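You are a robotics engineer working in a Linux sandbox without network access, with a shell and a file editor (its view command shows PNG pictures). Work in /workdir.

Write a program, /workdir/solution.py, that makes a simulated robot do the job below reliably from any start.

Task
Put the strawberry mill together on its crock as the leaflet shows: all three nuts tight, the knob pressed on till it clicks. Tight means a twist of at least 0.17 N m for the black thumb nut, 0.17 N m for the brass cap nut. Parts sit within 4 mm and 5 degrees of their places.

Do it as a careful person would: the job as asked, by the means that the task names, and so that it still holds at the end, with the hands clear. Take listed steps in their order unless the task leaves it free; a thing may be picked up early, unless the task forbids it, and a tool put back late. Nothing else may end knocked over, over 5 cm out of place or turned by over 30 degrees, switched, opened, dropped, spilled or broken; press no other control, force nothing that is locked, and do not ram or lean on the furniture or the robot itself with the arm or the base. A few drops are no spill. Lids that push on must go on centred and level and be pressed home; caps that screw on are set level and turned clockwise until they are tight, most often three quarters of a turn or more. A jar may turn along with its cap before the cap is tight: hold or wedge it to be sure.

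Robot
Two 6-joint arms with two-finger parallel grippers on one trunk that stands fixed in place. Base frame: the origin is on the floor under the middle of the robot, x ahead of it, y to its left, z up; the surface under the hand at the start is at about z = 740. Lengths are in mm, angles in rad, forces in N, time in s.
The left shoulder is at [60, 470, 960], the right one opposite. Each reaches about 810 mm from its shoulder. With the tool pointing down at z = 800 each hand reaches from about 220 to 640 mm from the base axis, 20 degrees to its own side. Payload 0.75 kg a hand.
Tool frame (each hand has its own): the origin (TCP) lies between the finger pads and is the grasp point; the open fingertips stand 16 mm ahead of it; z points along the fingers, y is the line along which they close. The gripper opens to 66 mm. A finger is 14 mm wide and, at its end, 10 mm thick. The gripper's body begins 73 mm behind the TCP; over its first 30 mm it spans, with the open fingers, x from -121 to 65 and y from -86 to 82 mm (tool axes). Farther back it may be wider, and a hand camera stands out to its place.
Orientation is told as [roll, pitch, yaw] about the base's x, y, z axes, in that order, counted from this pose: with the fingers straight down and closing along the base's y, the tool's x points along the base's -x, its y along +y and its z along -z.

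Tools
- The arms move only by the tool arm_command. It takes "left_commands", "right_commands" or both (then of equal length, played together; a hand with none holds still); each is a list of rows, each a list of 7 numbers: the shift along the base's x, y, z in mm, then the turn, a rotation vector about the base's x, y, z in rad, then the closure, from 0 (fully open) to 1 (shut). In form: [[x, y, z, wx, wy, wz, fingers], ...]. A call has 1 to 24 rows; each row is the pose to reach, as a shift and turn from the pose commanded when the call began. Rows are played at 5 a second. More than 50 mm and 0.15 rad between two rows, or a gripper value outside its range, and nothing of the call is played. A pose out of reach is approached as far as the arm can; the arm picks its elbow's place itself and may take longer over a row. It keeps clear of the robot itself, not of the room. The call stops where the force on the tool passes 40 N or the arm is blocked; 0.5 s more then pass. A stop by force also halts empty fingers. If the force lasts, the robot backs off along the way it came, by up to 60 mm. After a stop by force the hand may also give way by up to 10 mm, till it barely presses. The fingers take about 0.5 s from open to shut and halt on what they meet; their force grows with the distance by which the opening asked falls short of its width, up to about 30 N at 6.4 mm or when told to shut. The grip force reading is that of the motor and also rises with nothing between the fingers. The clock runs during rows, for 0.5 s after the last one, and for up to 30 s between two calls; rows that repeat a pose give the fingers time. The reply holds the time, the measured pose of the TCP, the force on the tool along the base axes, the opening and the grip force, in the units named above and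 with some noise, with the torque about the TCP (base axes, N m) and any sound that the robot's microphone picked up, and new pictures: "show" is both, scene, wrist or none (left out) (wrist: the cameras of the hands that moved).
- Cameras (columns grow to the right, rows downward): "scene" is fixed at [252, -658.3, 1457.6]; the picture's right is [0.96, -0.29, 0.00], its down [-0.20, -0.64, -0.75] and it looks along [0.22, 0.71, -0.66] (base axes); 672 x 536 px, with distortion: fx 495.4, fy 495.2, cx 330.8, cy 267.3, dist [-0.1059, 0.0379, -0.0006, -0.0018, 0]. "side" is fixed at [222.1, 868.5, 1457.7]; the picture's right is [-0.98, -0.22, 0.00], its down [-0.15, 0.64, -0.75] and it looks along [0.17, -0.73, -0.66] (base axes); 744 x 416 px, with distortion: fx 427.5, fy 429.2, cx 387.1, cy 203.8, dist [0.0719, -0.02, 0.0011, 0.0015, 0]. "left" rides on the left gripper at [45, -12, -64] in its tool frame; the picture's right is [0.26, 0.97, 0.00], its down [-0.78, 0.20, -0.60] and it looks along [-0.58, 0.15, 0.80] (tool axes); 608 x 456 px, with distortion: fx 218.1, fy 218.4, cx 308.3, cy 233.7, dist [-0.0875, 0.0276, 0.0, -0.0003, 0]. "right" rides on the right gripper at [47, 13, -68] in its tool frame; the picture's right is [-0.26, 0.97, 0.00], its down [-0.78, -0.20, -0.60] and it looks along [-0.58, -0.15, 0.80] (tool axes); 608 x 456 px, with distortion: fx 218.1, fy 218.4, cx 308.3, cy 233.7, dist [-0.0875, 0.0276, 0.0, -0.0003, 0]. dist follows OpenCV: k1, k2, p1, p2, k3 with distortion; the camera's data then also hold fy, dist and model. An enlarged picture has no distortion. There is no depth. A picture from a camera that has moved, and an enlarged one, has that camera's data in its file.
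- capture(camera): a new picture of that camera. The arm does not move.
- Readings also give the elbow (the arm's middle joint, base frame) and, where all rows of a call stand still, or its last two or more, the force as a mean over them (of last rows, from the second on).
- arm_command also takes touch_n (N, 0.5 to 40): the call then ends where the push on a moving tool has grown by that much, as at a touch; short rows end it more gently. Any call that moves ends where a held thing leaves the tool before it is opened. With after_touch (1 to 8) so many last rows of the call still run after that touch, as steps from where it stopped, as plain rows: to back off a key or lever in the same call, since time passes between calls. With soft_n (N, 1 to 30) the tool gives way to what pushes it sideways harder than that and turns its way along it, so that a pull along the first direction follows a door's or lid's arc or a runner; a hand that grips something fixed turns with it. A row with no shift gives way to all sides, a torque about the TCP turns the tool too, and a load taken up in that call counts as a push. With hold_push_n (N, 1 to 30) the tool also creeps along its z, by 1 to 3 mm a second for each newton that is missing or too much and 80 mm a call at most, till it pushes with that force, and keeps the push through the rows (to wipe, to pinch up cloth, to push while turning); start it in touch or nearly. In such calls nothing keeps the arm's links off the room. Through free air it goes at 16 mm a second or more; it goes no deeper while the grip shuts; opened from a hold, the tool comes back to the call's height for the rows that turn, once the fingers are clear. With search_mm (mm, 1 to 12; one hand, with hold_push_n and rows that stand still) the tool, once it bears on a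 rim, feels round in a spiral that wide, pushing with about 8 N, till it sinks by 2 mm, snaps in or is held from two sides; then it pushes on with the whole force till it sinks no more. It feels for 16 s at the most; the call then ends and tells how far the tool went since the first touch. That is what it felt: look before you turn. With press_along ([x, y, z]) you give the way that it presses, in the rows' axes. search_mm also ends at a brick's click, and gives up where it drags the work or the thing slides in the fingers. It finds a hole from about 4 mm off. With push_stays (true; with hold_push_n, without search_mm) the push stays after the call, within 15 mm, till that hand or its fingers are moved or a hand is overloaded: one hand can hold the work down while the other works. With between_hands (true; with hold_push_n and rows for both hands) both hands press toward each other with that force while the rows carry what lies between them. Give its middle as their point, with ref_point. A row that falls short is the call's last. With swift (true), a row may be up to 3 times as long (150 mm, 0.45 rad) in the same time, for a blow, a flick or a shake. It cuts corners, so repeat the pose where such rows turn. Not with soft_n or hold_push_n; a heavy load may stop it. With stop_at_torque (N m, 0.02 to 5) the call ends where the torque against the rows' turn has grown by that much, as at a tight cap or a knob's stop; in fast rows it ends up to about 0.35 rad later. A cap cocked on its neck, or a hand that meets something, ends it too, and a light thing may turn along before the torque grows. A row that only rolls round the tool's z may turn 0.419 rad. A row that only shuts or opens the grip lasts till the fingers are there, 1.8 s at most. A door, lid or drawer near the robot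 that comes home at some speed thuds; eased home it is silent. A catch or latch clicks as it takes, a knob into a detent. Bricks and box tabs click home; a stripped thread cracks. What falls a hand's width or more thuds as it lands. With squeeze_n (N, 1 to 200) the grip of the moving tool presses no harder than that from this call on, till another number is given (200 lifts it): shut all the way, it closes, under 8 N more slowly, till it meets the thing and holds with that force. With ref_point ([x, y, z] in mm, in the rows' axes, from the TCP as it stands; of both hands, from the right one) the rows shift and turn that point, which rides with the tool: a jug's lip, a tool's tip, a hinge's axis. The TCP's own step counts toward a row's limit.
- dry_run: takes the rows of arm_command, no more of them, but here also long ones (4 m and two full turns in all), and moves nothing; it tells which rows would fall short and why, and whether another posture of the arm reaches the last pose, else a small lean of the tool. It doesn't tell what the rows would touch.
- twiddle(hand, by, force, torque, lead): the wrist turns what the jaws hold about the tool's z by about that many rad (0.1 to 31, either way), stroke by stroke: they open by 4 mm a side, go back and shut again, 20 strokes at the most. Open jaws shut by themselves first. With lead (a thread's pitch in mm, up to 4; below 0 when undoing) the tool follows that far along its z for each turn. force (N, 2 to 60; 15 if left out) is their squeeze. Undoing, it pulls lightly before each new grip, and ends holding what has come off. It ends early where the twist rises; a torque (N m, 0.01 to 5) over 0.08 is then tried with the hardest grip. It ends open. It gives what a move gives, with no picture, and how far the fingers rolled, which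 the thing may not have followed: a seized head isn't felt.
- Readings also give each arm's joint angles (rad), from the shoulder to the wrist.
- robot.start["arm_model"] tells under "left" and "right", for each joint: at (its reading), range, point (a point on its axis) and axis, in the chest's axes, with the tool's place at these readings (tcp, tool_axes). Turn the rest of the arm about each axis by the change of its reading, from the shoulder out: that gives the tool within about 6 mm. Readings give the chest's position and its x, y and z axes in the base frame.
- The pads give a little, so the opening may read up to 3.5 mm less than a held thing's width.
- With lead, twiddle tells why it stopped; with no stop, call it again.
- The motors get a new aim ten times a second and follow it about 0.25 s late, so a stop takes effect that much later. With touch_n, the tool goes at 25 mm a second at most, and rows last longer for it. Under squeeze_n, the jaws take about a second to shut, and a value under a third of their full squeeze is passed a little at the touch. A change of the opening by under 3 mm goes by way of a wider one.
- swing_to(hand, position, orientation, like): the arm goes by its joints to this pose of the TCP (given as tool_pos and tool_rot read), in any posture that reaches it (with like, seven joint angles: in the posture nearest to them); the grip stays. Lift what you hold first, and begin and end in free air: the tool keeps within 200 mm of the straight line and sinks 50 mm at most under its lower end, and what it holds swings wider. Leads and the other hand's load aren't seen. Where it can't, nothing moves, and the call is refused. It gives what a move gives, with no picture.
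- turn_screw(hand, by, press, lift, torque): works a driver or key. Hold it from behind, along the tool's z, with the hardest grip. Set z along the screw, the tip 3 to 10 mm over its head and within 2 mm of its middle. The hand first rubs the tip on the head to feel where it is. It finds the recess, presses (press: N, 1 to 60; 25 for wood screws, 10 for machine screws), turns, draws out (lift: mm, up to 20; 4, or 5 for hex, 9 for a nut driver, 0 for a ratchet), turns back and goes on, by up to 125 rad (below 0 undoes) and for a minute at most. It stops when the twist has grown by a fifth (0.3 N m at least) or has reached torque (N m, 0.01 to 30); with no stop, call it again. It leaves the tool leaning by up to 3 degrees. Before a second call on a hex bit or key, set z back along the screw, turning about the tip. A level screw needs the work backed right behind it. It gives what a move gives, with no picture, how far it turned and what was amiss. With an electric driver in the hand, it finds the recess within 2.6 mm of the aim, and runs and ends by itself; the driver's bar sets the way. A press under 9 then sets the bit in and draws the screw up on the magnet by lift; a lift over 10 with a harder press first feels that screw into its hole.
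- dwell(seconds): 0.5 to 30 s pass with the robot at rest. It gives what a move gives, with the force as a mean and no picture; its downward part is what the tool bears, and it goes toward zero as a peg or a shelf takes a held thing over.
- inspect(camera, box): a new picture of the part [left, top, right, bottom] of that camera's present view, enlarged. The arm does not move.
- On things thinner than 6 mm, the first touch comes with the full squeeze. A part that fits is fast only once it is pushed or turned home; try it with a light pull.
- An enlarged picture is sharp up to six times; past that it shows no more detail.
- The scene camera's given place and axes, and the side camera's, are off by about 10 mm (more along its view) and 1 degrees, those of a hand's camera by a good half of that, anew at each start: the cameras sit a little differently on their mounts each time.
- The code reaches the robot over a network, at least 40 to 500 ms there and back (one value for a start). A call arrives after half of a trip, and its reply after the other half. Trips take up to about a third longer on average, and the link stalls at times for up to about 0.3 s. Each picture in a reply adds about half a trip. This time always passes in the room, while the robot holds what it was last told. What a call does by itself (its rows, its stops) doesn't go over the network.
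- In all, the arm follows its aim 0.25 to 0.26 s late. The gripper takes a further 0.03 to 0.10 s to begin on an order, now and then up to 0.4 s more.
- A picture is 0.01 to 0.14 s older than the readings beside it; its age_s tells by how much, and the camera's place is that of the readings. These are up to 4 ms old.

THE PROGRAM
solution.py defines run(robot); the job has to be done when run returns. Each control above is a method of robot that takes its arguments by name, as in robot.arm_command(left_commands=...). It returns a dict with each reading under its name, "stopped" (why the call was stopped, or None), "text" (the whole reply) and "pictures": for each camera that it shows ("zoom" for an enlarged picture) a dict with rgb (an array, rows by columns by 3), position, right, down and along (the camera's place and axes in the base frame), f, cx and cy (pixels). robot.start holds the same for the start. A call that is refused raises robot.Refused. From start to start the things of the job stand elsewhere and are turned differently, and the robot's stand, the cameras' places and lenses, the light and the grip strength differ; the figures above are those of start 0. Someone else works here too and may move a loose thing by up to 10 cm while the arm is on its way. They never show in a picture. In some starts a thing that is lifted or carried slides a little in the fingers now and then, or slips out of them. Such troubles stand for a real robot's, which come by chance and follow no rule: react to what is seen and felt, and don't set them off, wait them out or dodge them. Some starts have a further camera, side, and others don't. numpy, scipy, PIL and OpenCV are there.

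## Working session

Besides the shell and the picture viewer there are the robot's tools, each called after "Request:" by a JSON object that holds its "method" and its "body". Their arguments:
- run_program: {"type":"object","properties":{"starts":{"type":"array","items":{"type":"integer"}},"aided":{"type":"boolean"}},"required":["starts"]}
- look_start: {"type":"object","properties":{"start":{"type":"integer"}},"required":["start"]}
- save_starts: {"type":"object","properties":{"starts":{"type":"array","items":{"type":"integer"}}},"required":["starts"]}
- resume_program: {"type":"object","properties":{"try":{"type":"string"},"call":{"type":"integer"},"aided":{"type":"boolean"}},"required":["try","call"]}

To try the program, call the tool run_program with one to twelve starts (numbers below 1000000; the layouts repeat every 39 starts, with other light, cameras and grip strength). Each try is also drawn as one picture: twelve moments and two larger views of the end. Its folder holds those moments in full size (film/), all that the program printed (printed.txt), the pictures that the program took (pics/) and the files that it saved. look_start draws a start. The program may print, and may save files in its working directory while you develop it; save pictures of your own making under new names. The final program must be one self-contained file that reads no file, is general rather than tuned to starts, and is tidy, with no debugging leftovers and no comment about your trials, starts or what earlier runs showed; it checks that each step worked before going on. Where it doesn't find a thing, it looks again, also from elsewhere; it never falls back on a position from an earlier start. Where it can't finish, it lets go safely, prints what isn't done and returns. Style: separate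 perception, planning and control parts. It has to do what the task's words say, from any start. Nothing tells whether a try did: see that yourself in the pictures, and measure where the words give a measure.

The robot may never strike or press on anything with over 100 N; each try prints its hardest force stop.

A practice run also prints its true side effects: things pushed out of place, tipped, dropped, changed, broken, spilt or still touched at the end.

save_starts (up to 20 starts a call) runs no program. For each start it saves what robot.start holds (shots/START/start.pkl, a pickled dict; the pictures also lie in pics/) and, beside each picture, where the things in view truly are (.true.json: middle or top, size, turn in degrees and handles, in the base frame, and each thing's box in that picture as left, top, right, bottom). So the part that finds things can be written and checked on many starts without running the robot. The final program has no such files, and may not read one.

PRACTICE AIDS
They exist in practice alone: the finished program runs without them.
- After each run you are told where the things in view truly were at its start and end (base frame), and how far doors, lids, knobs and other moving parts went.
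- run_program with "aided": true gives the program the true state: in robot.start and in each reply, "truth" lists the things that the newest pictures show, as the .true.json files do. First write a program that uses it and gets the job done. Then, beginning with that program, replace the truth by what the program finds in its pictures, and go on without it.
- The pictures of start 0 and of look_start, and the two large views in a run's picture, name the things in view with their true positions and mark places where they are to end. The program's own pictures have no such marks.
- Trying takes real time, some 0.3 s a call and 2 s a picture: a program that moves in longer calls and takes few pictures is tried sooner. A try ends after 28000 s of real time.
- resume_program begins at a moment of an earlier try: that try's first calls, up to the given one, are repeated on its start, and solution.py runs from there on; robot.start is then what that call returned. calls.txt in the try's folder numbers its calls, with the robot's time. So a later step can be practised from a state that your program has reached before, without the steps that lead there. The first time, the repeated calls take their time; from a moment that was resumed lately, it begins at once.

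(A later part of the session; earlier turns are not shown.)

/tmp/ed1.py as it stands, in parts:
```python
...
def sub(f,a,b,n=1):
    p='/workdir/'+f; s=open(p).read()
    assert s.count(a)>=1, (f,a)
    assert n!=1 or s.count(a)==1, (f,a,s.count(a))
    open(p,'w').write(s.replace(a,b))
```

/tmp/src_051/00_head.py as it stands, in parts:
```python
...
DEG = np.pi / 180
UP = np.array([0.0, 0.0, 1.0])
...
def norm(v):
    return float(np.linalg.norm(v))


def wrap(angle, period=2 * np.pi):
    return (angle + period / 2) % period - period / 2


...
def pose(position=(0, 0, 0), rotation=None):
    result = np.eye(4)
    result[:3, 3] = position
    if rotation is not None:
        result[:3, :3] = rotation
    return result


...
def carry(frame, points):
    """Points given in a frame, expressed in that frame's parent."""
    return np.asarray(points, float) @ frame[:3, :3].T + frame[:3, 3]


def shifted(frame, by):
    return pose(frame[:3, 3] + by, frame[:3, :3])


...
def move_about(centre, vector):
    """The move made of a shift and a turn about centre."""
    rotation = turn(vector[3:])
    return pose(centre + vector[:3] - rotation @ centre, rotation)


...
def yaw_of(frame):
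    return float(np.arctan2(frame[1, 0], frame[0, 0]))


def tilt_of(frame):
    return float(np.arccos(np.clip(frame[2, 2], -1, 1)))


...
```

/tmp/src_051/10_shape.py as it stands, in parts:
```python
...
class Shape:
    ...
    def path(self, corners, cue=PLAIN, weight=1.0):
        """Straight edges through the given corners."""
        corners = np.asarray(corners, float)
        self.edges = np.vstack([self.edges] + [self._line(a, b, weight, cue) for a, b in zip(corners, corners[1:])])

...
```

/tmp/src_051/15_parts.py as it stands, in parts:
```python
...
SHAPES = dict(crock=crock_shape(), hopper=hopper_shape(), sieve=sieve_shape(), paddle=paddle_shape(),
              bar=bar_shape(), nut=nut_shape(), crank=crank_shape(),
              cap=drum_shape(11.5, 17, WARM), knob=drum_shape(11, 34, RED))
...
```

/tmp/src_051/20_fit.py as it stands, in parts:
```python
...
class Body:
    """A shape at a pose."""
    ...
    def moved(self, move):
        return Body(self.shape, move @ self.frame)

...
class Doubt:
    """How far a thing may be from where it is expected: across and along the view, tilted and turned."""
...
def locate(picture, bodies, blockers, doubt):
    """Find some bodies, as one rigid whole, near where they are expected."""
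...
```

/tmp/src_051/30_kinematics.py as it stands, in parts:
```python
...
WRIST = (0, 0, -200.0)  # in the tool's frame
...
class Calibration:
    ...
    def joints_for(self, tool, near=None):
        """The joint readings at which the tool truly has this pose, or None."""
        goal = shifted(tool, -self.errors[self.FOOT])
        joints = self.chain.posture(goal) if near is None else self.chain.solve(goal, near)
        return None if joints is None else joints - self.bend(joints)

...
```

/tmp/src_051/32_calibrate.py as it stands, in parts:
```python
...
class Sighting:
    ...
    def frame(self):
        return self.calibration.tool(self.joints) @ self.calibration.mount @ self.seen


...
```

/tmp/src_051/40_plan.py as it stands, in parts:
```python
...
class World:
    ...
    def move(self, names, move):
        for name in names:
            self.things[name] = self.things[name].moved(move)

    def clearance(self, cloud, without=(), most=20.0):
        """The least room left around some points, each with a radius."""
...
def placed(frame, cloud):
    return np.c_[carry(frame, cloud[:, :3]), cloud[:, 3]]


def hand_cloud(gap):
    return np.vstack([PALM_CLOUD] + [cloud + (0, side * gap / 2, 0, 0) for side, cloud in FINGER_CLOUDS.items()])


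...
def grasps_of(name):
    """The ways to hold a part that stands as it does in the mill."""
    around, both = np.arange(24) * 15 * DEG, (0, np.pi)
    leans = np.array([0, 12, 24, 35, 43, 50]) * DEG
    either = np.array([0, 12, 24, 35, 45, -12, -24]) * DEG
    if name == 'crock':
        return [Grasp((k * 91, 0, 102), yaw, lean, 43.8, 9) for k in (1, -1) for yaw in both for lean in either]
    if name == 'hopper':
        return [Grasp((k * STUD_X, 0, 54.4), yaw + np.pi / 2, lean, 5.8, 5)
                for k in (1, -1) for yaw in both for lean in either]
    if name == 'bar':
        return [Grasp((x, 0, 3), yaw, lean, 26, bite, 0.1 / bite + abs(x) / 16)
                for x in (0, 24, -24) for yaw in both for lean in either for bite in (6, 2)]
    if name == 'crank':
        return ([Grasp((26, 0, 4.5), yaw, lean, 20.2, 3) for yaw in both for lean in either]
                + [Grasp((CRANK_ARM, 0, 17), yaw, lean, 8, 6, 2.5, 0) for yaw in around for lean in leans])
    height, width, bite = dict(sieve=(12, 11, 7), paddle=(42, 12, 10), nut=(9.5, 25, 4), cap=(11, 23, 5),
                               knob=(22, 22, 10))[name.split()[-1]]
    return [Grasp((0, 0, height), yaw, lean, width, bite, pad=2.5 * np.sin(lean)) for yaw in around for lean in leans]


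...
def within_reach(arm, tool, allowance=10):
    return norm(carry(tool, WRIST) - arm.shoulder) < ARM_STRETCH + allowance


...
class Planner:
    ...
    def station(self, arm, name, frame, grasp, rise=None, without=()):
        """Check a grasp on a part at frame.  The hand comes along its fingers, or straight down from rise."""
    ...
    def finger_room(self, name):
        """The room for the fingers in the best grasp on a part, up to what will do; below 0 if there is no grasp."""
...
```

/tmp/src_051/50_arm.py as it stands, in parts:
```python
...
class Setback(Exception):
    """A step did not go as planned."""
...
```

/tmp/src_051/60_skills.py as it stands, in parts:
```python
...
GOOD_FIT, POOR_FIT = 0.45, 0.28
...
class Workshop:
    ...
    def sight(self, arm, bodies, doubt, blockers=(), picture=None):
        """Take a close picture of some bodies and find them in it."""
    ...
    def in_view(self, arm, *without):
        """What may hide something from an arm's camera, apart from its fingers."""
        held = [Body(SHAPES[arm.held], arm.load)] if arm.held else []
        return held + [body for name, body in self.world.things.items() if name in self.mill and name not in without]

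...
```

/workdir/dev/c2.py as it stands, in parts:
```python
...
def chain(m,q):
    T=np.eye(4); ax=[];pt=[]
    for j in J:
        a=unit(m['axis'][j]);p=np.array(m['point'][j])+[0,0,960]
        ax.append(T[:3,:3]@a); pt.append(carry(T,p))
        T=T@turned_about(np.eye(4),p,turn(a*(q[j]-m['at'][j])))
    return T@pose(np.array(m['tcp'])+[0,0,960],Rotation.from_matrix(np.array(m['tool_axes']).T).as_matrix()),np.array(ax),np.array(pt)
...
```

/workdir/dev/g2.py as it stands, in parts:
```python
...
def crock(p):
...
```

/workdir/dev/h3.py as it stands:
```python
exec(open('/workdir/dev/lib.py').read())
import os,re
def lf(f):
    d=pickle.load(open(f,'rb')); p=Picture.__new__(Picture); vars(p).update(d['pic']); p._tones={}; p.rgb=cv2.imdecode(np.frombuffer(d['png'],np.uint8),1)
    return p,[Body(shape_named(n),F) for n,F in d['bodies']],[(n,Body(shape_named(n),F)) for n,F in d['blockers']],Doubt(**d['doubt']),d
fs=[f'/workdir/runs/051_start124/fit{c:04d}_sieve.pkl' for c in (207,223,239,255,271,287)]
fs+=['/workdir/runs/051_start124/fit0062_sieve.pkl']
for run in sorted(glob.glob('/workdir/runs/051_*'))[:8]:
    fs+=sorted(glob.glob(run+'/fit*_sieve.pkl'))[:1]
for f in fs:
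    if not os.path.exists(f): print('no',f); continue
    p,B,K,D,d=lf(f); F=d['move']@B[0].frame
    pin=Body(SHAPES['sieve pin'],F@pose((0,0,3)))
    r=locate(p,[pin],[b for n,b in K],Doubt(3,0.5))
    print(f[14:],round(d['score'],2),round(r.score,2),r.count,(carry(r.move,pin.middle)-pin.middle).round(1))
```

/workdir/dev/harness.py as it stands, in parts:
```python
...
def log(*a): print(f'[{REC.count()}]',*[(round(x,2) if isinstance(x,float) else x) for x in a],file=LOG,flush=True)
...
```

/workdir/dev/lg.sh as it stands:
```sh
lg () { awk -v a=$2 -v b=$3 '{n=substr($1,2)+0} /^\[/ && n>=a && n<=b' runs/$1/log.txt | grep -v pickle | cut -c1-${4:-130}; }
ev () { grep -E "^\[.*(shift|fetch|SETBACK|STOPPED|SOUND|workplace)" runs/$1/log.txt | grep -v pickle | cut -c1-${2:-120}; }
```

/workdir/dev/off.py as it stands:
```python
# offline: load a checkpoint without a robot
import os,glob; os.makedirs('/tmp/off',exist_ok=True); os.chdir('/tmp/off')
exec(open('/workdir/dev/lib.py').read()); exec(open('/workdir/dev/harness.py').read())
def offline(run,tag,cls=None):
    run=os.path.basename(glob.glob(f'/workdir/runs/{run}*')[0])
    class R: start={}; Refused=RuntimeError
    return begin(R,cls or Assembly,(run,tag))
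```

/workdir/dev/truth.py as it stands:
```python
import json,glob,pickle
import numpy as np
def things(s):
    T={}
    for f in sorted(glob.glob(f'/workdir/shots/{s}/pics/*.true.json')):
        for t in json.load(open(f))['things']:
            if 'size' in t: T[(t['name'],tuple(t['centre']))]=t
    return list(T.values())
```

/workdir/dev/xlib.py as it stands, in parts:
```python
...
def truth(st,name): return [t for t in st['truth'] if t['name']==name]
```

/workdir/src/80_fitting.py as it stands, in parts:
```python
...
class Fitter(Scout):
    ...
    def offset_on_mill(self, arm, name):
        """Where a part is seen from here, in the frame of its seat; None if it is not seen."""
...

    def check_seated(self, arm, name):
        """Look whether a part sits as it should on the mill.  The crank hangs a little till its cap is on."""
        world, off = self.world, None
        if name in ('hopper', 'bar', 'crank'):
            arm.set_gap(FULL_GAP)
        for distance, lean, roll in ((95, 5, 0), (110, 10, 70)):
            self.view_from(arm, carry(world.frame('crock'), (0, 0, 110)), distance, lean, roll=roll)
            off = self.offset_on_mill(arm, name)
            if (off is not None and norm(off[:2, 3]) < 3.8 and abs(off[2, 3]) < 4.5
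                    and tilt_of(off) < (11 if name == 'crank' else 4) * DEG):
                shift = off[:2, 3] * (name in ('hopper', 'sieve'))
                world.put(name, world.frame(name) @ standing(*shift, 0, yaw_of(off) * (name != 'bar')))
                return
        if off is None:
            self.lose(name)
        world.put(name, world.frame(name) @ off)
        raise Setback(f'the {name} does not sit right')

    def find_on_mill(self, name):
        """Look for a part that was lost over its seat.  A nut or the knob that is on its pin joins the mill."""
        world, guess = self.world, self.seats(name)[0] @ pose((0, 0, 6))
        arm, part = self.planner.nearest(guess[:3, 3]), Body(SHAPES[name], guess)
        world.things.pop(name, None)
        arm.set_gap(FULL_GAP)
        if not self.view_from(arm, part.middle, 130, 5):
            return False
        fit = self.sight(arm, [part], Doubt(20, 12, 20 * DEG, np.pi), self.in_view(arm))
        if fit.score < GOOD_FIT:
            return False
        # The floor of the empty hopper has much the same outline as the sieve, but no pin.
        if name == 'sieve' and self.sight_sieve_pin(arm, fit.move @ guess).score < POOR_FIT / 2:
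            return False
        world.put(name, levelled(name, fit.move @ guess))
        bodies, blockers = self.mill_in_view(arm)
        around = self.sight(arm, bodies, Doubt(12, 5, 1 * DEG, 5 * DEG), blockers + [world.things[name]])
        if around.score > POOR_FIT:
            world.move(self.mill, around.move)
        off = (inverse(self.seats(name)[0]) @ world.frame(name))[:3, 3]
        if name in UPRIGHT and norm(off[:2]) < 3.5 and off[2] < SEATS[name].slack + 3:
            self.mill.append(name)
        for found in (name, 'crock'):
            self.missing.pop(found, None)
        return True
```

```bash
cd /workdir; source dev/lg.sh; grep -v "^ \|^Trace\|^Attr\|^$" runs/055_start31/log.txt | tail -42 | cut -c1-140; cat > dev/k1.py <<'EOF'
exec(open('/workdir/dev/off.py').read())
job=offline('055_start37','map'); W=job.world; PL=job.planner
for n in ('knob','leaflet','crock'): print(n,W.frame(n)[:3,3],yaw_of(W.frame(n))/DEG,tilt_of(W.frame(n))/DEG)
W.move(['crock'],pose((-60,150,0)))
for A in job.arms: print(A.shoulder,A.calibration.errors[18:],A.calibration.errors[:12]/DEG)
print(PL.finger_room('knob'))
F=W.frame('knob')
for A in job.arms:
  for g in grasps_of('knob'):
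    if g.lean>49*DEG and within_reach(A,F@g.tool,0):
        T=F@g.tool; q=[A.calibration.joints_for(t) for t in (T,T@pose((0,0,-45)),shifted(T,25*UP))]
        print(A.side,round(norm(carry(T,WRIST)-A.shoulder)),[None if j is None else j.round(2) for j in q][:1],[j is None for j in q],W.clearance(placed(T,hand_cloud(36)),['knob']),PL.station(A,'knob',F,g) is not None)
print(job.arms[0].chain.limits)
EOF
python dev/k1.py
```

```text
[267] locate bar 0.63 400 [ 0.  -0.3 -0.2  0.1  0.1 -0. ] 0.16
[272] at 0 [ 0.3 -0.2 -0.3  0.2 -0.1  0.1]
[273] shut 25.5 26
[275] locate bar 0.69 388 [ 0.5  0.7  0.1  0.4 -0.   0. ] 0.22
[275] grip 25.5 [ 2.32  0.02 17.07] [ 0.2 -0.3]
[279] locate bar 0.51 385 [ 1.3 -0.   0.1  0.6 -1.  -0.1] 0.27
[279] grip 25.5 [ 2.28 -0.06 16.96] [-0.9 -0.8]
[281] down 0.0 [ 0.4 -0.8  3.2 -0.2  0.   0.1] [-10. -12.   2.]
[282] down 0.0 [ 0.9  0.9 -0.4  0.2 -0.1 -0. ] [-0. -2.  5.]
[283] down 0.0 [ 1.   1.  -0.4  0.3 -0.2 -0. ] [-3. -6.  9.]
[284] down 1.5 [ 1.   0.8 -0.3  0.2 -0.1 -0. ] [-4. -6.  6.]
[287] fetch bar left 0.53 12.0 48 48
[291] locate bar 0.66 400 [ 0.7 -0.3 -0.3  0.5  0.2 -0. ] 0.13
[293] at 14 [-1.2  0.4  0.5  0.5  0.   0.1]
[294] locate bar 0.64 400 [-0.2 -0.1 -0.2  0.1  0.4 -0.1] 0.13
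[297] at 0 [ 0.5  0.6  0.4 -0.1 -0.   0. ]
[298] shut 25.8 26
[300] locate bar 0.6 400 [-0.8 -0.7  0.1 -0.7 -0.1  0.2] 0.2
[300] grip 25.8 [ 3.33 -0.22 17.99] [0.3 0.3]
[303] locate bar 0.59 400 [-0.5 -0.2  0.2  0.7 -0.   0.2] 0.2
[303] grip 25.8 [ 3.63 -0.23 17.63] [-0.8 -0.4]
[303] vantage 0.82 [-35.   0.  10.]
[305] locate hopper 0.44 278 [-0.2  0.1  0.1  0.2  0.1  0.1] 0.27
[306] locate hopper 0.43 283 [-0.3  0.1  0.1  0.2  0.2  0.2] 0.22
[308] hover [ 0.2 -1.2 37.   0.1  0.3 -0.2]
[309] hover [ 0.4 -0.5 27.8  0.1  0.3 -0.2]
[310] locate bar 0.59 400 [-0.6 -0.  -0.1 -0.1  0.1  0. ] 0.11
[310] grip 25.8 [ 3.65 -0.29 17.57] [ 0.3 -0.3]
[311] locate hopper 0.47 273 [-0.   0.1  0.3 -0.1 -0.1 -0. ] 0.09
[314] hover [-0.  -0.2 24.1 -0.3  0.2  0.2]
[315] down 0.0 [ 0.   0.4 19.7 -0.1  0.1  0.1] [1. 0. 4.]
[316] down 0.0 [ 0.1  0.6 15.3 -0.1  0.1  0.1] [ 2. -0.  3.]
[317] down 0.0 [ 0.2  0.7 10.9 -0.  -0.   0.2] [ 1. -0.  3.]
[318] down 0.0 [-0.1  0.5  6.9 -0.  -0.1  0.2] [1. 0. 2.]
[319] down 0.0 [ 0.4  0.5  2.1 -0.  -0.1  0.2] [ 0. -1.  3.]
[320] down 0.0 [ 0.6 -0.4  0.6 -0.2 -0.2  0.2] [-0.  0.  8.]
[321] down 8 [ 0.7 -0.4  0.3 -0.2 -0.2  0.1] [-0.  1. 12.]
[321] lowered bar 0.35
[327] locate hopper 0.5 400 [ 0.4 -0.3 -0.4 -0.1  0.1 -0. ] 0.23
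[327] locate bar 0.52 388 [ 0.  -1.6  2.   1.8  0.1  0.4] 0.2
[327] seated bar 0.5 0.52 [-1.33  0.6   2.03] 1.76 0.45 [('bar', [378.0, 201.0, 852.0], 115.0, 0, [849.0, 855.0])]
[327] SETBACK bar Can't get local object 'main.<locals>.stop' Traceback (most recent call last):
knob [631.28   6.11 739.68] -9.599878227820861 0.0
leaflet [720.  10. 740.] 6.0 0.0
crock [443.86  28.16 740.03] 8.435076261339 0.0
[ 60.  469.9 960.3] [1.64 2.   1.67] [-1.41  0.38 -0.19  3.49  0.28 -1.04  0.   -0.2  -0.19  0.19  0.06  0.  ]
[  60.  -470.1  960.3] [-1.64 -2.    1.26] [ 0.27 -0.04  0.01  0.07 -2.39 -0.38  0.    0.13 -0.03  1.04  0.81  0.  ]
-1.0
left 590 [None] [True, False, True] 12.05964810868852 False
left 583 [None] [True, False, False] 12.05964810868852 False
left 589 [None] [True, False, False] 12.05964810868852 False
right 591 [None] [True, False, True] 12.05964810868852 False
right 594 [None] [True, False, True] 12.05964810868852 False
[[-3.05  3.05]
 [-1.82  1.22]
 [ 0.03  3.11]
 [-3.05  3.05]
 [-1.83  2.2 ]
 [-3.05  3.05]]
```

```bash
cd /workdir; cat > dev/k2.py <<'EOF'
import glob,re,os,numpy as np
n=0;rows=[]
for run in sorted(glob.glob('/workdir/runs/04[4-9]_*')+glob.glob('/workdir/runs/05[01]_*')):
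    if not os.path.exists(run+'/log.txt'): continue
    L=[l for l in open(run+'/log.txt') if l.startswith('[')]
    for a,b in zip(L,L[1:]):
        m=[re.match(r'\[(\d+)\] locate (hopper|hopper\+bar|crock) ([\d.]+) (\d+) \[(.*?)\]',l) for l in (a,b)]
        if all(m) and m[0][2]==m[1][2] and int(m[1][1])==int(m[0][1])+1:
            s=[float(k[3]) for k in m]; d=[np.array(k[5].split(),float) for k in m]; n+=1
            diff=d[1]-d[0]
            if np.linalg.norm(diff[:3])>2.5 or abs(diff[5])>1.2: print(os.path.basename(run),m[0][1],m[0][2],s,m[0][4],m[1][4],d[0],d[1])
            rows.append(s)
rows=np.array(rows); print(n,np.percentile(rows[:,0],[0,2,10,50]))
EOF
python dev/k2.py | cut -c1-170; python - <<'EOF'
exec(open('/workdir/dev/truth.py').read())
D=[]
for s in range(39):
    for t in things(s):
        if any(k in t['name'] for k in('nut','knob','mill crank','sieve','paddle')):
            c=t['centre']; D.append((round(np.hypot(c[0]-60,abs(c[1])-470)),s,t['name'].split()[-1],c[:2]))
print(sorted(D)[::-1][:16])
EOF
```

```text
045_start40 723 hopper+bar [0.32, 0.38] 400 400 [ 0.4 14.5  0.3 -0.2  0.1 -8.3] [  0.1  14.4   0.7  -0.2   0.5 -14.6]
045_start48 79 crock [0.09, 0.1] 400 400 [  4.  -12.   18.   -1.4  -1.8   1.7] [ 6.3 -8.  23.   0.4 -1.  -1.1]
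045_start64 157 hopper [0.16, 0.45] 400 400 [-2.2 -3.7  0.7  4.2 -2.1 -4.1] [ -6.2 -13.    0.1  -2.4   0.8  -9.1]
047_start45 99 crock [0.06, 0.08] 400 400 [-3.1 13.6  7.1 -1.   0.8  2.1] [  1.2 -14.1  -0.8  -0.4   0.3  12.3]
047_start45 144 hopper [0.1, 0.32] 400 400 [-1.9 -4.3  1.8 -6.9  2.  -2.1] [-10.3 -17.8   1.4  -2.9   0.9 -12.6]
047_start45 149 hopper [0.09, 0.31] 400 400 [-3.6 -6.1  3.5 -2.5  1.6 -5.8] [ -9.1 -18.8   1.6  -3.1   0.8 -12.3]
047_start45 201 hopper [0.06, 0.41] 400 400 [-5.5 -7.4 -3.2 -5.2  4.5 -5.1] [-11.2 -20.3  -0.1  -2.2   0.8 -14.4]
047_start47 149 hopper [0.13, 0.34] 369 379 [-4.5 -7.1  3.8 -2.6  1.2 -7.4] [ -8.2 -17.2   0.9  -1.3   0.5 -12.3]
047_start49 208 hopper [0.13, 0.62] 400 400 [ 2.1  7.4  3.5 -5.6  4.7 -6.8] [ 10.6  19.1   0.9   3.3  -0.9 -13.2]
047_start55 141 hopper [0.11, 0.31] 395 400 [-2.3 -6.8  2.1 -0.7  0.6 -7.5] [ -7.2 -17.3   0.3  -1.2   0.2 -12.3]
047_start55 146 hopper [0.12, 0.31] 391 400 [-2.5 -7.   2.1 -0.7  0.6 -7.1] [ -7.4 -17.3   0.4  -1.2   0.2 -12.2]
047_start58 117 hopper [0.11, 0.59] 400 400 [ 1.9  8.4  0.4 -0.7  6.4 -4.9] [  7.6   6.2 -30.4   3.  -12.9  -3.4]
047_start59 115 hopper [0.11, 0.36] 400 400 [-2.4 -4.8 -1.7 -4.1  2.8 -3. ] [ -6.1 -15.4  -1.6  -1.7   0.8 -10.6]
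047_start61 117 hopper [0.19, 0.73] 400 400 [-0.  -6.2 -8.6 -5.7  1.2  2. ] [ -1.4  -1.3 -21.1   0.2  -0.3   0.2]
048_start49 195 hopper [0.28, 0.22] 371 344 [-0.4 -1.  -0.3  0.1  0.1  1.1] [-11.3   2.3   0.7   0.6  -0.6   2.8]
048_start49 213 hopper [0.28, 0.22] 372 384 [-0.5 -0.1 -0.  -0.1  0.2  0. ] [ 4.7  3.4 -0.5  0.6 -0.4  4.6]
049_start49 215 hopper [0.28, 0.23] 387 400 [-0.7 -0.5 -0.7 -0.   0.5 -0.7] [ 0.7  1.2 -3.1 -0.2 -1.2 -0.8]
049_start49 225 hopper [0.3, 0.29] 387 382 [-0.4 -0.6 -0.3 -0.1  0.3 -0.1] [-0.2 -1.1 -0.5 -0.1  0.2  1.5]
050_start95 541 hopper+bar [0.33, 0.35] 358 353 [-1.6  0.8  1.6 -0.2  0.3 -0.4] [ 0.3  1.6 -0.7 -0.5 -0.6  0.3]
051_start123 272 hopper [0.34, 0.33] 346 321 [ 0.3 -0.3 -0.6 -0.1  0.7 -0.2] [ 0.3 -0.2 -0.6 -0.4  0.7  8.6]
051_start125 78 crock [0.08, 0.09] 400 400 [ -0.6   0.3 -12.3   1.1   7.7  -6.4] [  2.    3.3 -17.9  -0.1   1.8  -9.6]
051_start125 286 hopper [0.38, 0.4] 308 288 [-0.1  0.   0.2 -0.1 -0.3 -0.3] [-0.1  0.1  0.2 -0.3 -0.4 11.7]
051_start125 339 hopper [0.34, 0.4] 261 273 [-0.6  0.5  0.2 -0.2  0.  -3.6] [-0.7  0.5 -0.1 -0.6  0.1 -6.7]
173 [0.06 0.09 0.3  0.4 ]
[(732, 37, 'knob', [625.0, 5.0]), (724, 7, 'crank', [640.0, 36.0]), (721, 14, 'nut', [694.0, -126.0]), (713, 20, 'knob', [705.0, -166.0]), (709, 9, 'paddle', [628.0, 45.0]), (706, 11, 'crank', [634.0, -59.0]), (701, 24, 'crank', [627.0, -57.0]), (699, 7, 'nut', [585.0, -9.0]), (698, 31, 'knob', [587.0, -12.0]), (697, 35, 'crank', [615.0, -49.0]), (696, 33, 'nut', [711.0, -223.0]), (693, 29, 'nut', [650.0, -107.0]), (693, 14, 'knob', [746.0, -375.0]), (686, 17, 'nut', [641.0, -105.0]), (685, 6, 'knob', [663.0, -146.0]), (682, 27, 'crank', [620.0, -81.0])]
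```

```bash
cd /workdir; cat > dev/k3.py <<'EOF'
exec(open('/workdir/dev/h3.py').read().split("fs=[")[0])
out=[]
for run in sorted(glob.glob('/workdir/runs/05[01]_*')+glob.glob('/workdir/runs/049_*')):
    for l in open(run+'/log.txt'):
        if '] seated bar' in l:
            c=int(l[1:l.index(']')]); p,B,K,D,d=lf(run+f'/fit{c:04d}_hopper.pkl'); K=dict((str(n),b) for n,b in K)
            hop=B[0].moved(d['move']); crock=Body(SHAPES['crock'],hop.frame@pose((0,0,-60))); bar=K['bar'].moved(d['move']); rest=[b for n,b in K.items() if n not in('crock',)]
            row=[]
            for dy in (0,15,-12):
                M=move_about(hop.middle,np.r_[0,0,0,0,0,dy*DEG])
                for bodies,blk in (([crock.moved(M)],rest+[hop.moved(M)]),([hop.moved(M),crock.moved(M)],rest)):
                    f=locate(p,bodies,blk,Doubt(5,2,0.5*DEG,20*DEG)); row.append(f'{f.score:.2f} {yaw_of(f.move@M)/DEG:5.1f}')
            print(os.path.basename(run),round(d['score'],2),' | '.join(row),flush=True)
EOF
python dev/k3.py
```

```text
049_start49 0.57 0.63   0.1 | 0.46   0.2 | 0.63   0.2 | 0.46   0.2 | 0.63   0.1 | 0.46   0.2
049_start65 0.62 0.59  -0.1 | 0.46  -0.0 | 0.60  -0.1 | 0.46  -0.0 | 0.61  -0.1 | 0.46  -0.0
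049_start81 0.52 0.57   0.1 | 0.40  -0.4 | 0.56   0.1 | 0.40  -0.4 | 0.60   0.1 | 0.40  -0.4
049_start83 0.58 0.58  -0.0 | 0.58  -0.0 | 0.60  -0.1 | 0.58  -0.0 | 0.60   0.0 | 0.58  -0.0
049_start84 0.5 0.58  -0.1 | 0.41  -0.1 | 0.57  -0.1 | 0.41  -0.1 | 0.58  -0.1 | 0.41  -0.1
049_start85 0.6 0.58  -0.1 | 0.43  -0.6 | 0.60  -0.1 | 0.43  -0.6 | 0.57  -0.1 | 0.44  -0.6
049_start86 0.48 0.53  -0.1 | 0.40  -0.1 | 0.53  -0.1 | 0.40  -0.1 | 0.56  -0.1 | 0.40  -0.1
049_start87 0.53 0.59  -0.4 | 0.45  -0.4 | 0.64  -0.3 | 0.45  -0.4 | 0.59  -0.4 | 0.45  -0.4
049_start88 0.43 0.53   0.3 | 0.42   0.5 | 0.52   0.4 | 0.42   0.5 | 0.57   0.3 | 0.42   0.5
049_start89 0.5 0.51  -0.3 | 0.40  -0.3 | 0.50  -0.3 | 0.40  -0.3 | 0.54  -0.3 | 0.40  -0.3
049_start90 0.5 0.64  -0.2 | 0.41  -0.2 | 0.64  -0.2 | 0.41  -0.2 | 0.63  -0.2 | 0.43  -1.0
049_start91 0.46 0.59   0.2 | 0.44   0.2 | 0.57   0.2 | 0.44   0.1 | 0.56   0.2 | 0.44   0.2
050_start100 0.48 0.65   0.0 | 0.37  -0.3 | 0.66   0.0 | 0.39  -0.6 | 0.63   0.0 | 0.39  -0.6
050_start101 0.48 0.50  -0.0 | 0.34  -0.2 | 0.51   0.0 | 0.34  -0.2 | 0.51  -0.1 | 0.34  -0.2
050_start102 0.4 0.60   0.2 | 0.34   0.1 | 0.59   0.2 | 0.34   0.1 | 0.61   0.1 | 0.34   0.1
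050_start103 0.56 0.57   0.1 | 0.38   0.1 | 0.59   0.1 | 0.38   0.1 | 0.59   0.0 | 0.38   0.1
050_start92 0.5 0.61  -0.0 | 0.46  -0.1 | 0.61  -0.0 | 0.46  -0.1 | 0.61  -0.1 | 0.46  -0.1
050_start93 0.57 0.64   0.2 | 0.48   0.1 | 0.64   0.1 | 0.48   0.1 | 0.64   0.2 | 0.49   0.1
050_start94 0.55 0.58   0.1 | 0.46   0.2 | 0.60   0.2 | 0.47   0.2 | 0.58   0.1 | 0.47   0.2
050_start95 0.44 0.44  -0.1 | 0.28  -0.2 | 0.45  -0.1 | 0.28  -0.2 | 0.46  -0.1 | 0.29  -0.2
050_start96 0.55 0.60  -0.2 | 0.47  -0.2 | 0.62  -0.2 | 0.47  -0.2 | 0.61  -0.2 | 0.48  -0.2
050_start97 0.37 0.56  -0.1 | 0.33  -0.2 | 0.56  -0.0 | 0.33  -0.1 | 0.59  -0.1 | 0.33  -0.2
050_start98 0.53 0.55   0.5 | 0.49   0.4 | 0.55   0.5 | 0.49   0.4 | 0.57   0.5 | 0.49   0.5
050_start99 0.61 0.52   0.2 | 0.53   0.1 | 0.53   0.1 | 0.52   0.1 | 0.54   0.2 | 0.53   0.1
051_start103 0.56 0.58   0.2 | 0.41   0.2 | 0.61   0.2 | 0.41   0.2 | 0.58   0.1 | 0.40   0.2
051_start104 0.58 0.55   0.5 | 0.49   0.5 | 0.55   0.5 | 0.48   0.5 | 0.55   0.5 | 0.49   0.5
051_start105 0.63 0.60   0.4 | 0.51   0.4 | 0.60   0.5 | 0.51   0.4 | 0.58   0.4 | 0.51   0.4
051_start117 0.5 0.50  -0.0 | 0.34  -0.3 | 0.53  -0.0 | 0.34   0.6 | 0.52  -0.1 | 0.35   0.1
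051_start118 0.46 0.55   0.2 | 0.38  -0.3 | 0.54   0.3 | 0.39   0.8 | 0.56   0.2 | 0.38  -0.3
051_start119 0.56 0.59  -0.2 | 0.52  -0.3 | 0.56  -0.2 | 0.52  -0.3 | 0.58  -0.2 | 0.53  -0.3
051_start120 0.66 0.50   0.0 | 0.47  -0.5 | 0.50  -0.0 | 0.47   0.6 | 0.49   0.1 | 0.47   0.6
051_start121 0.46 0.54  -0.0 | 0.33   0.3 | 0.53  -0.0 | 0.35   0.5 | 0.56  -0.0 | 0.35   0.4
051_start122 0.59 0.64  -0.1 | 0.42   2.4 | 0.63  -0.1 | 0.41   5.0 | 0.67  -0.1 | 0.41   5.1
051_start123 0.45 0.57  -0.2 | 0.39  -0.2 | 0.59  -0.2 | 0.39  -0.1 | 0.60  -0.3 | 0.39  -0.2
051_start125 0.44 0.60   0.1 | 0.45   0.1 | 0.63   0.2 | 0.45   0.1 | 0.61   0.1 | 0.45   0.1
```

```bash
cd /workdir; python dev/sl1.py; grep -h "SETBACK" runs/04[89]_*/log.txt runs/05[01]_*/log.txt | sed 's/^\[[0-9]*\] SETBACK //' | cut -c1-70 | sort | uniq -c | sort -rn | head -40
```

```text
040_start11 906 cap 21 / 24 from z 886.0 to 882.0 moved 17.0 -> tilt 3 foot 866.0 away 15.0
040_start11 981 cap 23 / 24 from z 887.0 to 883.0 moved 18.0 -> tilt 3 foot 866.0 away 14.0
040_start11 1055 cap 24 / 24 from z 885.0 to 881.0 moved 19.0 -> tilt 3 foot 866.0 away 15.0
040_start12 882 crank 1 / 1 from z 784.0 to 784.0 moved 1.0 -> tilt 0 foot 740.0 away 6.0
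040_start12 930 crank 1 / 1 from z 783.0 to 784.0 moved 0.0 -> tilt 0 foot 740.0 away 2.0
040_start12 1071 cap 8 / 8 from z 784.0 to 783.0 moved 83.0 -> tilt 0 foot 740.0 away 29.0
040_start16 793 nut 1 / 1 from z 1010.0 to 1010.0 moved 0.0 -> tilt 0 foot 855.0 away 626.0
040_start21 876 cap 23 / 24 from z 885.0 to 886.0 moved 10.0 -> tilt 1 foot 865.0 away 15.0
040_start22 627 nut 11 / 24 from z 875.0 to 875.0 moved 6.0 -> tilt 1 foot 857.0 away 39.0
041_start16 715 crank 1 / 14 from z 806.0 to 806.0 moved 1.0 -> tilt 0 foot 740.0 away 13.0
041_start22 162 hopper 5 / 5 from z 952.0 to 989.0 moved 37.0 -> tilt 0 foot 800.0 away 98.0
047_start45 795 nut 1 / 1 from z 1016.0 to 1016.0 moved 0.0 -> tilt 0 foot 855.0 away 608.0
047_start58 119 hopper 7 / 7 from z 932.0 to 960.0 moved 66.0 -> tilt 0 foot 800.0 away 27.0
047_start58 270 bar 10 / 24 from z 791.0 to 805.0 moved 59.0 -> tilt 0 foot 756.0 away 41.0
047_start61 119 hopper 1 / 1 from z 831.0 to 832.0 moved 1.0 -> tilt 0 foot 744.0 away 82.0
048_start79 713 nut 1 / 1 from z 1018.0 to 1018.0 moved 0.0 -> tilt 0 foot 855.0 away 580.0
049_start83 280 bar 17 / 20 from z 798.0 to 807.0 moved 185.0 -> tilt 6 foot 740.0 away 64.0
049_start88 199 sieve 11 / 14 from z 787.0 to 798.0 moved 281.0 -> tilt 10 foot 742.0 away 133.0
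049_start90 336 bar 1 / 1 from z 779.0 to 779.0 moved 1.0 -> tilt 0 foot 740.0 away 34.0
049_start91 750 crank 8 / 24 from z 785.0 to 785.0 moved 48.0 -> tilt 0 foot 744.0 away 53.0
050_start100 620 nut 1 / 1 from z 1010.0 to 1010.0 moved 0.0 -> tilt 0 foot 855.0 away 242.0
050_start102 169 hopper 11 / 21 from z 824.0 to 890.0 moved 238.0 -> tilt 0 foot 744.0 away 206.0
050_start95 659 crank 11 / 24 from z 793.0 to 788.0 moved 139.0 -> tilt 12 foot 743.0 away 76.0
050_start95 759 crank 1 / 1 from z 1011.0 to 1011.0 moved 0.0 -> tilt 8 foot 849.0 away 356.0
050_start96 683 crank 8 / 11 from z 782.0 to 901.0 moved 185.0 -> tilt 0 foot 740.0 away 136.0
051_start117 235 bar 1 / 16 from z 823.0 to 823.0 moved 1.0 -> tilt 0 foot 756.0 away 5.0
051_start124 199 sieve 13 / 13 from z 816.0 to 936.0 moved 284.0 -> tilt 156 foot 721.0 away 137.0
110
      8 sieve the sieve is not where it was 
      7 second nut no hand can bring the second nut to the mill 
      7 crank the crank lies where no hand can take it 
      7 bar no hand can bring the bar to the mill 
      6 cap the cap is not to be found 
      3 crank the crank slipped out of the fingers 
      3 bar the bar slipped out of the fingers 
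      2 sieve there is no free way for the hand 
      2 sieve the sieve slipped out of the fingers 
      2 second nut the second nut is not where it was 
      2 second nut the place for the second nut is not to be seen 
      2 nut the nut sits askew in the fingers 
      2 nut the nut is not where it was 
      2 nut the hand cannot get to its place 
      2 hopper the paddle is not where it was 
      2 crank the crank is not where it was 
      2 crank the crank is not in the fingers 
      2 cap the cap is not where it was 
      1 knob the fingers do not get to the knob 
      1 hopper there is nothing under the knob 
      1 hopper there is nothing under the cap 
      1 hopper the nut is not where it was 
      1 hopper the knob is not where it was 
      1 hopper the hopper slipped out of the fingers 
      1 hopper the crock is not where it was 
      1 hopper the crock is not to be found 
      1 cap the other hand missed the crank 
      1 cap the cap is not in the fingers 
      1 bar the bar is not where it was 
      1 bar the bar is not in the fingers 
```

```bash
cd /workdir; sed -n 15,165p src/10_shape.py; python - <<'EOF'
exec(open('/tmp/ed1.py').read())
# a held part hides the ears
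sub('src/60_skills.py','''        if fit.score < GOOD_FIT:
            fit = max(fit, self.sight(arm, bodies, Doubt(25, 8, 1.5 * DEG, 20 * DEG), blockers), key=lambda f: f.score)
''','''        # Behind a held part too little shows of the ears to tell a wrong turn from the right one by a small lead.
        lead = 0.1 if arm.held else 0.0
        if fit.score + lead < GOOD_FIT:
            wide = self.sight(arm, bodies, Doubt(25, 8, 1.5 * DEG, 20 * DEG), blockers)
            fit = wide if wide.score > fit.score + lead else fit
''')
sub('src/80_fitting.py','''    def check_seated(self, arm, name):
''','''    def check_bar_turn(self, arm):
        """The bar hides the hopper's ears, so the crock's ears must tell whether it lies over the studs."""
        blockers = self.in_view(arm, 'crock') + [self.world.things['bar']]
        fit = self.sight(arm, [self.world.things['crock']], Doubt(5, 2, 0.5 * DEG, 25 * DEG), blockers)
        turned = wrap(yaw_of(fit.move @ self.world.frame('crock')) - yaw_of(self.world.frame('bar')), np.pi)
        log('bar turn', fit.score, turned / DEG)  #dev
        if fit.score > GOOD_FIT - 0.08 and abs(turned) > 7 * DEG:
            self.world.move(self.mill, fit.move)
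            raise Setback('the bar lies beside the studs')

    def check_seated(self, arm, name):
''')
sub('src/80_fitting.py','''            off = self.offset_on_mill(arm, name)
            if (off is''','''            if name == 'bar':
                self.check_bar_turn(arm)
            off = self.offset_on_mill(arm, name)
            if (off is''')
sub('src/40_plan.py',"leans = np.array([0, 12, 24, 35, 43, 50]) * DEG","leans = np.array([0, 12, 24, 35, 43, 50, 55]) * DEG")
EOF
grep -n "crank" runs/055_start38/log.txt | cut -c1-150
```

```text
    cues = np.asarray(cues).astype(int)
    return CUES[np.abs(cues)] * np.sign(cues)[..., None]


class Shape:
    """A rigid body as the cameras see it: edges, round walls and solid matter.

    An edge sample is a row of point, tangent, weight and cue; outlines run anticlockwise.
    """

    def __init__(self, spacing, period=0.0):
        self.spacing = spacing
        self.period = period    # the turn after which it looks the same; 0 if it is round
        self.edges = np.zeros((0, 8))
        self.walls = []
        self.solids = []
        self._grid = self._surface = None
        self._clouds = {}

    @property
    def middle(self):
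        return np.r_[np.mean([self.edges[:, 0].min(), self.edges[:, 0].max()]).round(), 0, self.edges[:, 2].mean()]

    def _line(self, a, b, weight, cue, least=1):
        count = max(least, round(norm(b - a) / self.spacing))
        along = (np.arange(count)[:, None] + 0.5) / count
        return np.c_[a + along * (b - a), np.tile([*unit(b - a), weight, cue], (count, 1))]

    def ring(self, radius, z, cue=PLAIN, weight=1.0, at=(0, 0), skip=None):
        """A level circular edge; skip(x, y) marks stretches where there is none."""
        count = max(20, int(2 * np.pi * round(radius) / self.spacing))
        a = (np.arange(count) + 0.5) * 2 * np.pi / count
        x, y, one = at[0] + radius * np.cos(a), at[1] + radius * np.sin(a), np.ones(count)
        rows = np.c_[x, y, z * one, -np.sin(a), np.cos(a), 0 * one, weight * one, cue * one]
        self.edges = np.vstack([self.edges, rows if skip is None else rows[~skip(x, y)]])

    def path(self, corners, cue=PLAIN, weight=1.0):
        """Straight edges through the given corners."""
        corners = np.asarray(corners, float)
        self.edges = np.vstack([self.edges] + [self._line(a, b, weight, cue) for a, b in zip(corners, corners[1:])])

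    def outline(self, corners, z, cue=PLAIN, weight=1.0, closed=True):
        self.path([(x, y, z) for x, y in list(corners) + list(corners[:closed])], cue, weight)

    def wall(self, r0, z0, r1, z1, cue=PLAIN, weight=1.0, at=(0, 0)):
        """A round wall, whose outline depends on the viewpoint."""
        self.walls.append((np.array(at, float), r0, z0, r1, z1, weight, cue))

    def lathe(self, profile, at=(0, 0)):
        """Solid matter: a polygon of (radius, z) turned about an upright axis."""
        profile = np.array(profile, float)
        reach = profile[:, 0].max()
        low = (at[0] - reach, at[1] - reach, profile[:, 1].min())
        high = (at[0] + reach, at[1] + reach, profile[:, 1].max())
        mirrored = np.where(profile[:, :1] == 0, profile - (2, 0), profile)
        self.solids.append((low, high, lambda x, y, z: within(mirrored, np.hypot(x - at[0], y - at[1]), z)))

    def rod(self, radius, z0, z1, at=(0, 0)):
        self.lathe([(0, z0), (radius, z0), (radius, z1), (0, z1)], at)

    def prism(self, corners, z0, z1, holes=()):
        """Solid matter: a polygon raised from z0 to z1, less round holes (x, y, radius)."""
        corners = np.array(corners, float)

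        def inside(x, y, z):
            solid = within(corners, x, y) & (z > z0 + SKIN) & (z < z1 - SKIN)
            for hx, hy, radius in holes:
                solid &= np.hypot(x - hx, y - hy) > radius + SKIN
            return solid
        self.solids.append(((*corners.min(0), z0), (*corners.max(0), z1), inside))

    def hull(self, corners):
        """Solid matter: the convex hull of some corners."""
        corners = np.array(corners, float)
        faces = ConvexHull(corners).equations

        def inside(x, y, z):
            return np.all([a * x + b * y + c * z + d < -SKIN for a, b, c, d in faces], axis=0)
        self.solids.append((corners.min(0), corners.max(0), inside))

    def pin(self, radius, z0, z1, chamfer, weight=1.0, at=(0, 0)):
        """An upright round pin with a chamfered end."""
        self.wall(radius, z0, radius, z1 - chamfer, PLAIN, weight, at)
        self.ring(radius, z1 - chamfer, PLAIN, weight * 0.6, at)
        self.ring(radius - chamfer, z1, PLAIN, weight * 0.6, at)
        self.rod(radius, z0, z1 - chamfer / 2, at)

    def edges_from(self, eye):
        """All edge samples, with the outlines of round walls as seen from eye."""
        rows = [self.edges]
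        for at, r0, z0, r1, z1, weight, cue in self.walls:
            away = eye[:2] - at
            cosine = (r0 + (r1 - r0) * (eye[2] - z0) / (z1 - z0)) / max(norm(away), 1e-6)
            for side in (1, -1) if abs(cosine) < 0.9 else ():
                out = heading(bearing(away) + side * np.arccos(cosine))
                rows.append(self._line((*at, z0) + r0 * out, (*at, z1) + r1 * out, weight, cue * side, 3))
        return np.vstack(rows)

    def grid(self):
        """The solid matter as (lowest corner, cell size, boolean cells)."""
        if self._grid is None:
            low = np.min([s[0] for s in self.solids], axis=0) - 2
            high = np.max([s[1] for s in self.solids], axis=0) + 2
            cell = 0.5 if np.prod(high - low) < 6e5 else 1.0 if np.prod(high - low) < 5e6 else 4.0
            low, high = low - cell, high + cell
            axes = [np.arange(a, b, cell) + cell / 2 for a, b in zip(low, high)]
            cells = np.zeros([len(a) for a in axes], bool)
            for a, b, inside in self.solids:
                span = [slice(*np.searchsorted(axis, (u, v))) for axis, u, v in zip(axes, a, b)]
                cells[tuple(span)] |= inside(*np.meshgrid(*[x[s] for x, s in zip(axes, span)], indexing='ij'))
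            self._grid = low, cell, cells
        return self._grid

    def surface(self):
        """A search tree of points that cover the surface."""
        if self._surface is None:
            low, cell, cells = self.grid()
            index = np.argwhere(cells & ~ndimage.binary_erosion(cells))
            index = index[np.unique(index // 2 @ (1e8, 1e4, 1), return_index=True)[1]]
            self._surface = cKDTree(low + cell * (index + 0.5))
        return self._surface

    def cloud(self, spacing):
        if spacing not in self._clouds:
            points = self.surface().data
            self._clouds[spacing] = points[np.unique(np.floor(points / spacing) @ (1e8, 1e4, 1), return_index=True)[1]]
        return self._clouds[spacing]

    def contains(self, points):
        low, cell, cells = self.grid()
        index = np.clip(((points - low) / cell).astype(int), 0, np.array(cells.shape) - 1)
        return cells[index[..., 0], index[..., 1], index[..., 2]]

    def hides(self, points, eye):
        """Which of the points this body hides from eye (all in its own frame)."""
        low, cell, cells = self.grid()
        high = low + cell * np.array(cells.shape)
        ray = unit(eye - points)
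        ray[np.abs(ray) < 1e-6] = 1e-6
        a, b = (low - points) / ray, (high - points) / ray
        enter = np.maximum(np.minimum(a, b).max(1), 1.2)
        leave = np.minimum(np.maximum(a, b).min(1), np.linalg.norm(eye - points, axis=1))
        crossing = np.flatnonzero(leave > enter)
        hidden = np.zeros(len(points), bool)
        if len(crossing):
            enter, leave = enter[crossing, None], leave[crossing, None]
            steps = enter + (leave - enter) * np.linspace(0, 1, int((leave - enter).max() / cell / 1.3) + 2)
            hidden[crossing] = self.contains(points[crossing, None] + steps[..., None] * ray[crossing, None]).any(1)
        return hidden


31:candidates crank [0.26] [[442.5, -452.5]]
32:[75] locate crank 0.32 400 [   8.7    2.2    1.5    1.9   -4.1 -175.9] 2.16
33:candidates crank [0.32] [[442.5, -457.5]]
34:[82] locate crank 0.36 400 [ 6.   7.5 20.1 -1.  -3.   1.1] 2.0
35:candidates crank [0.28] [[260.0, 342.5]]
36:[112] locate crank 0.38 400 [-1.6 19.7  0.9 25.7  9.8 93.1] 5.34
```

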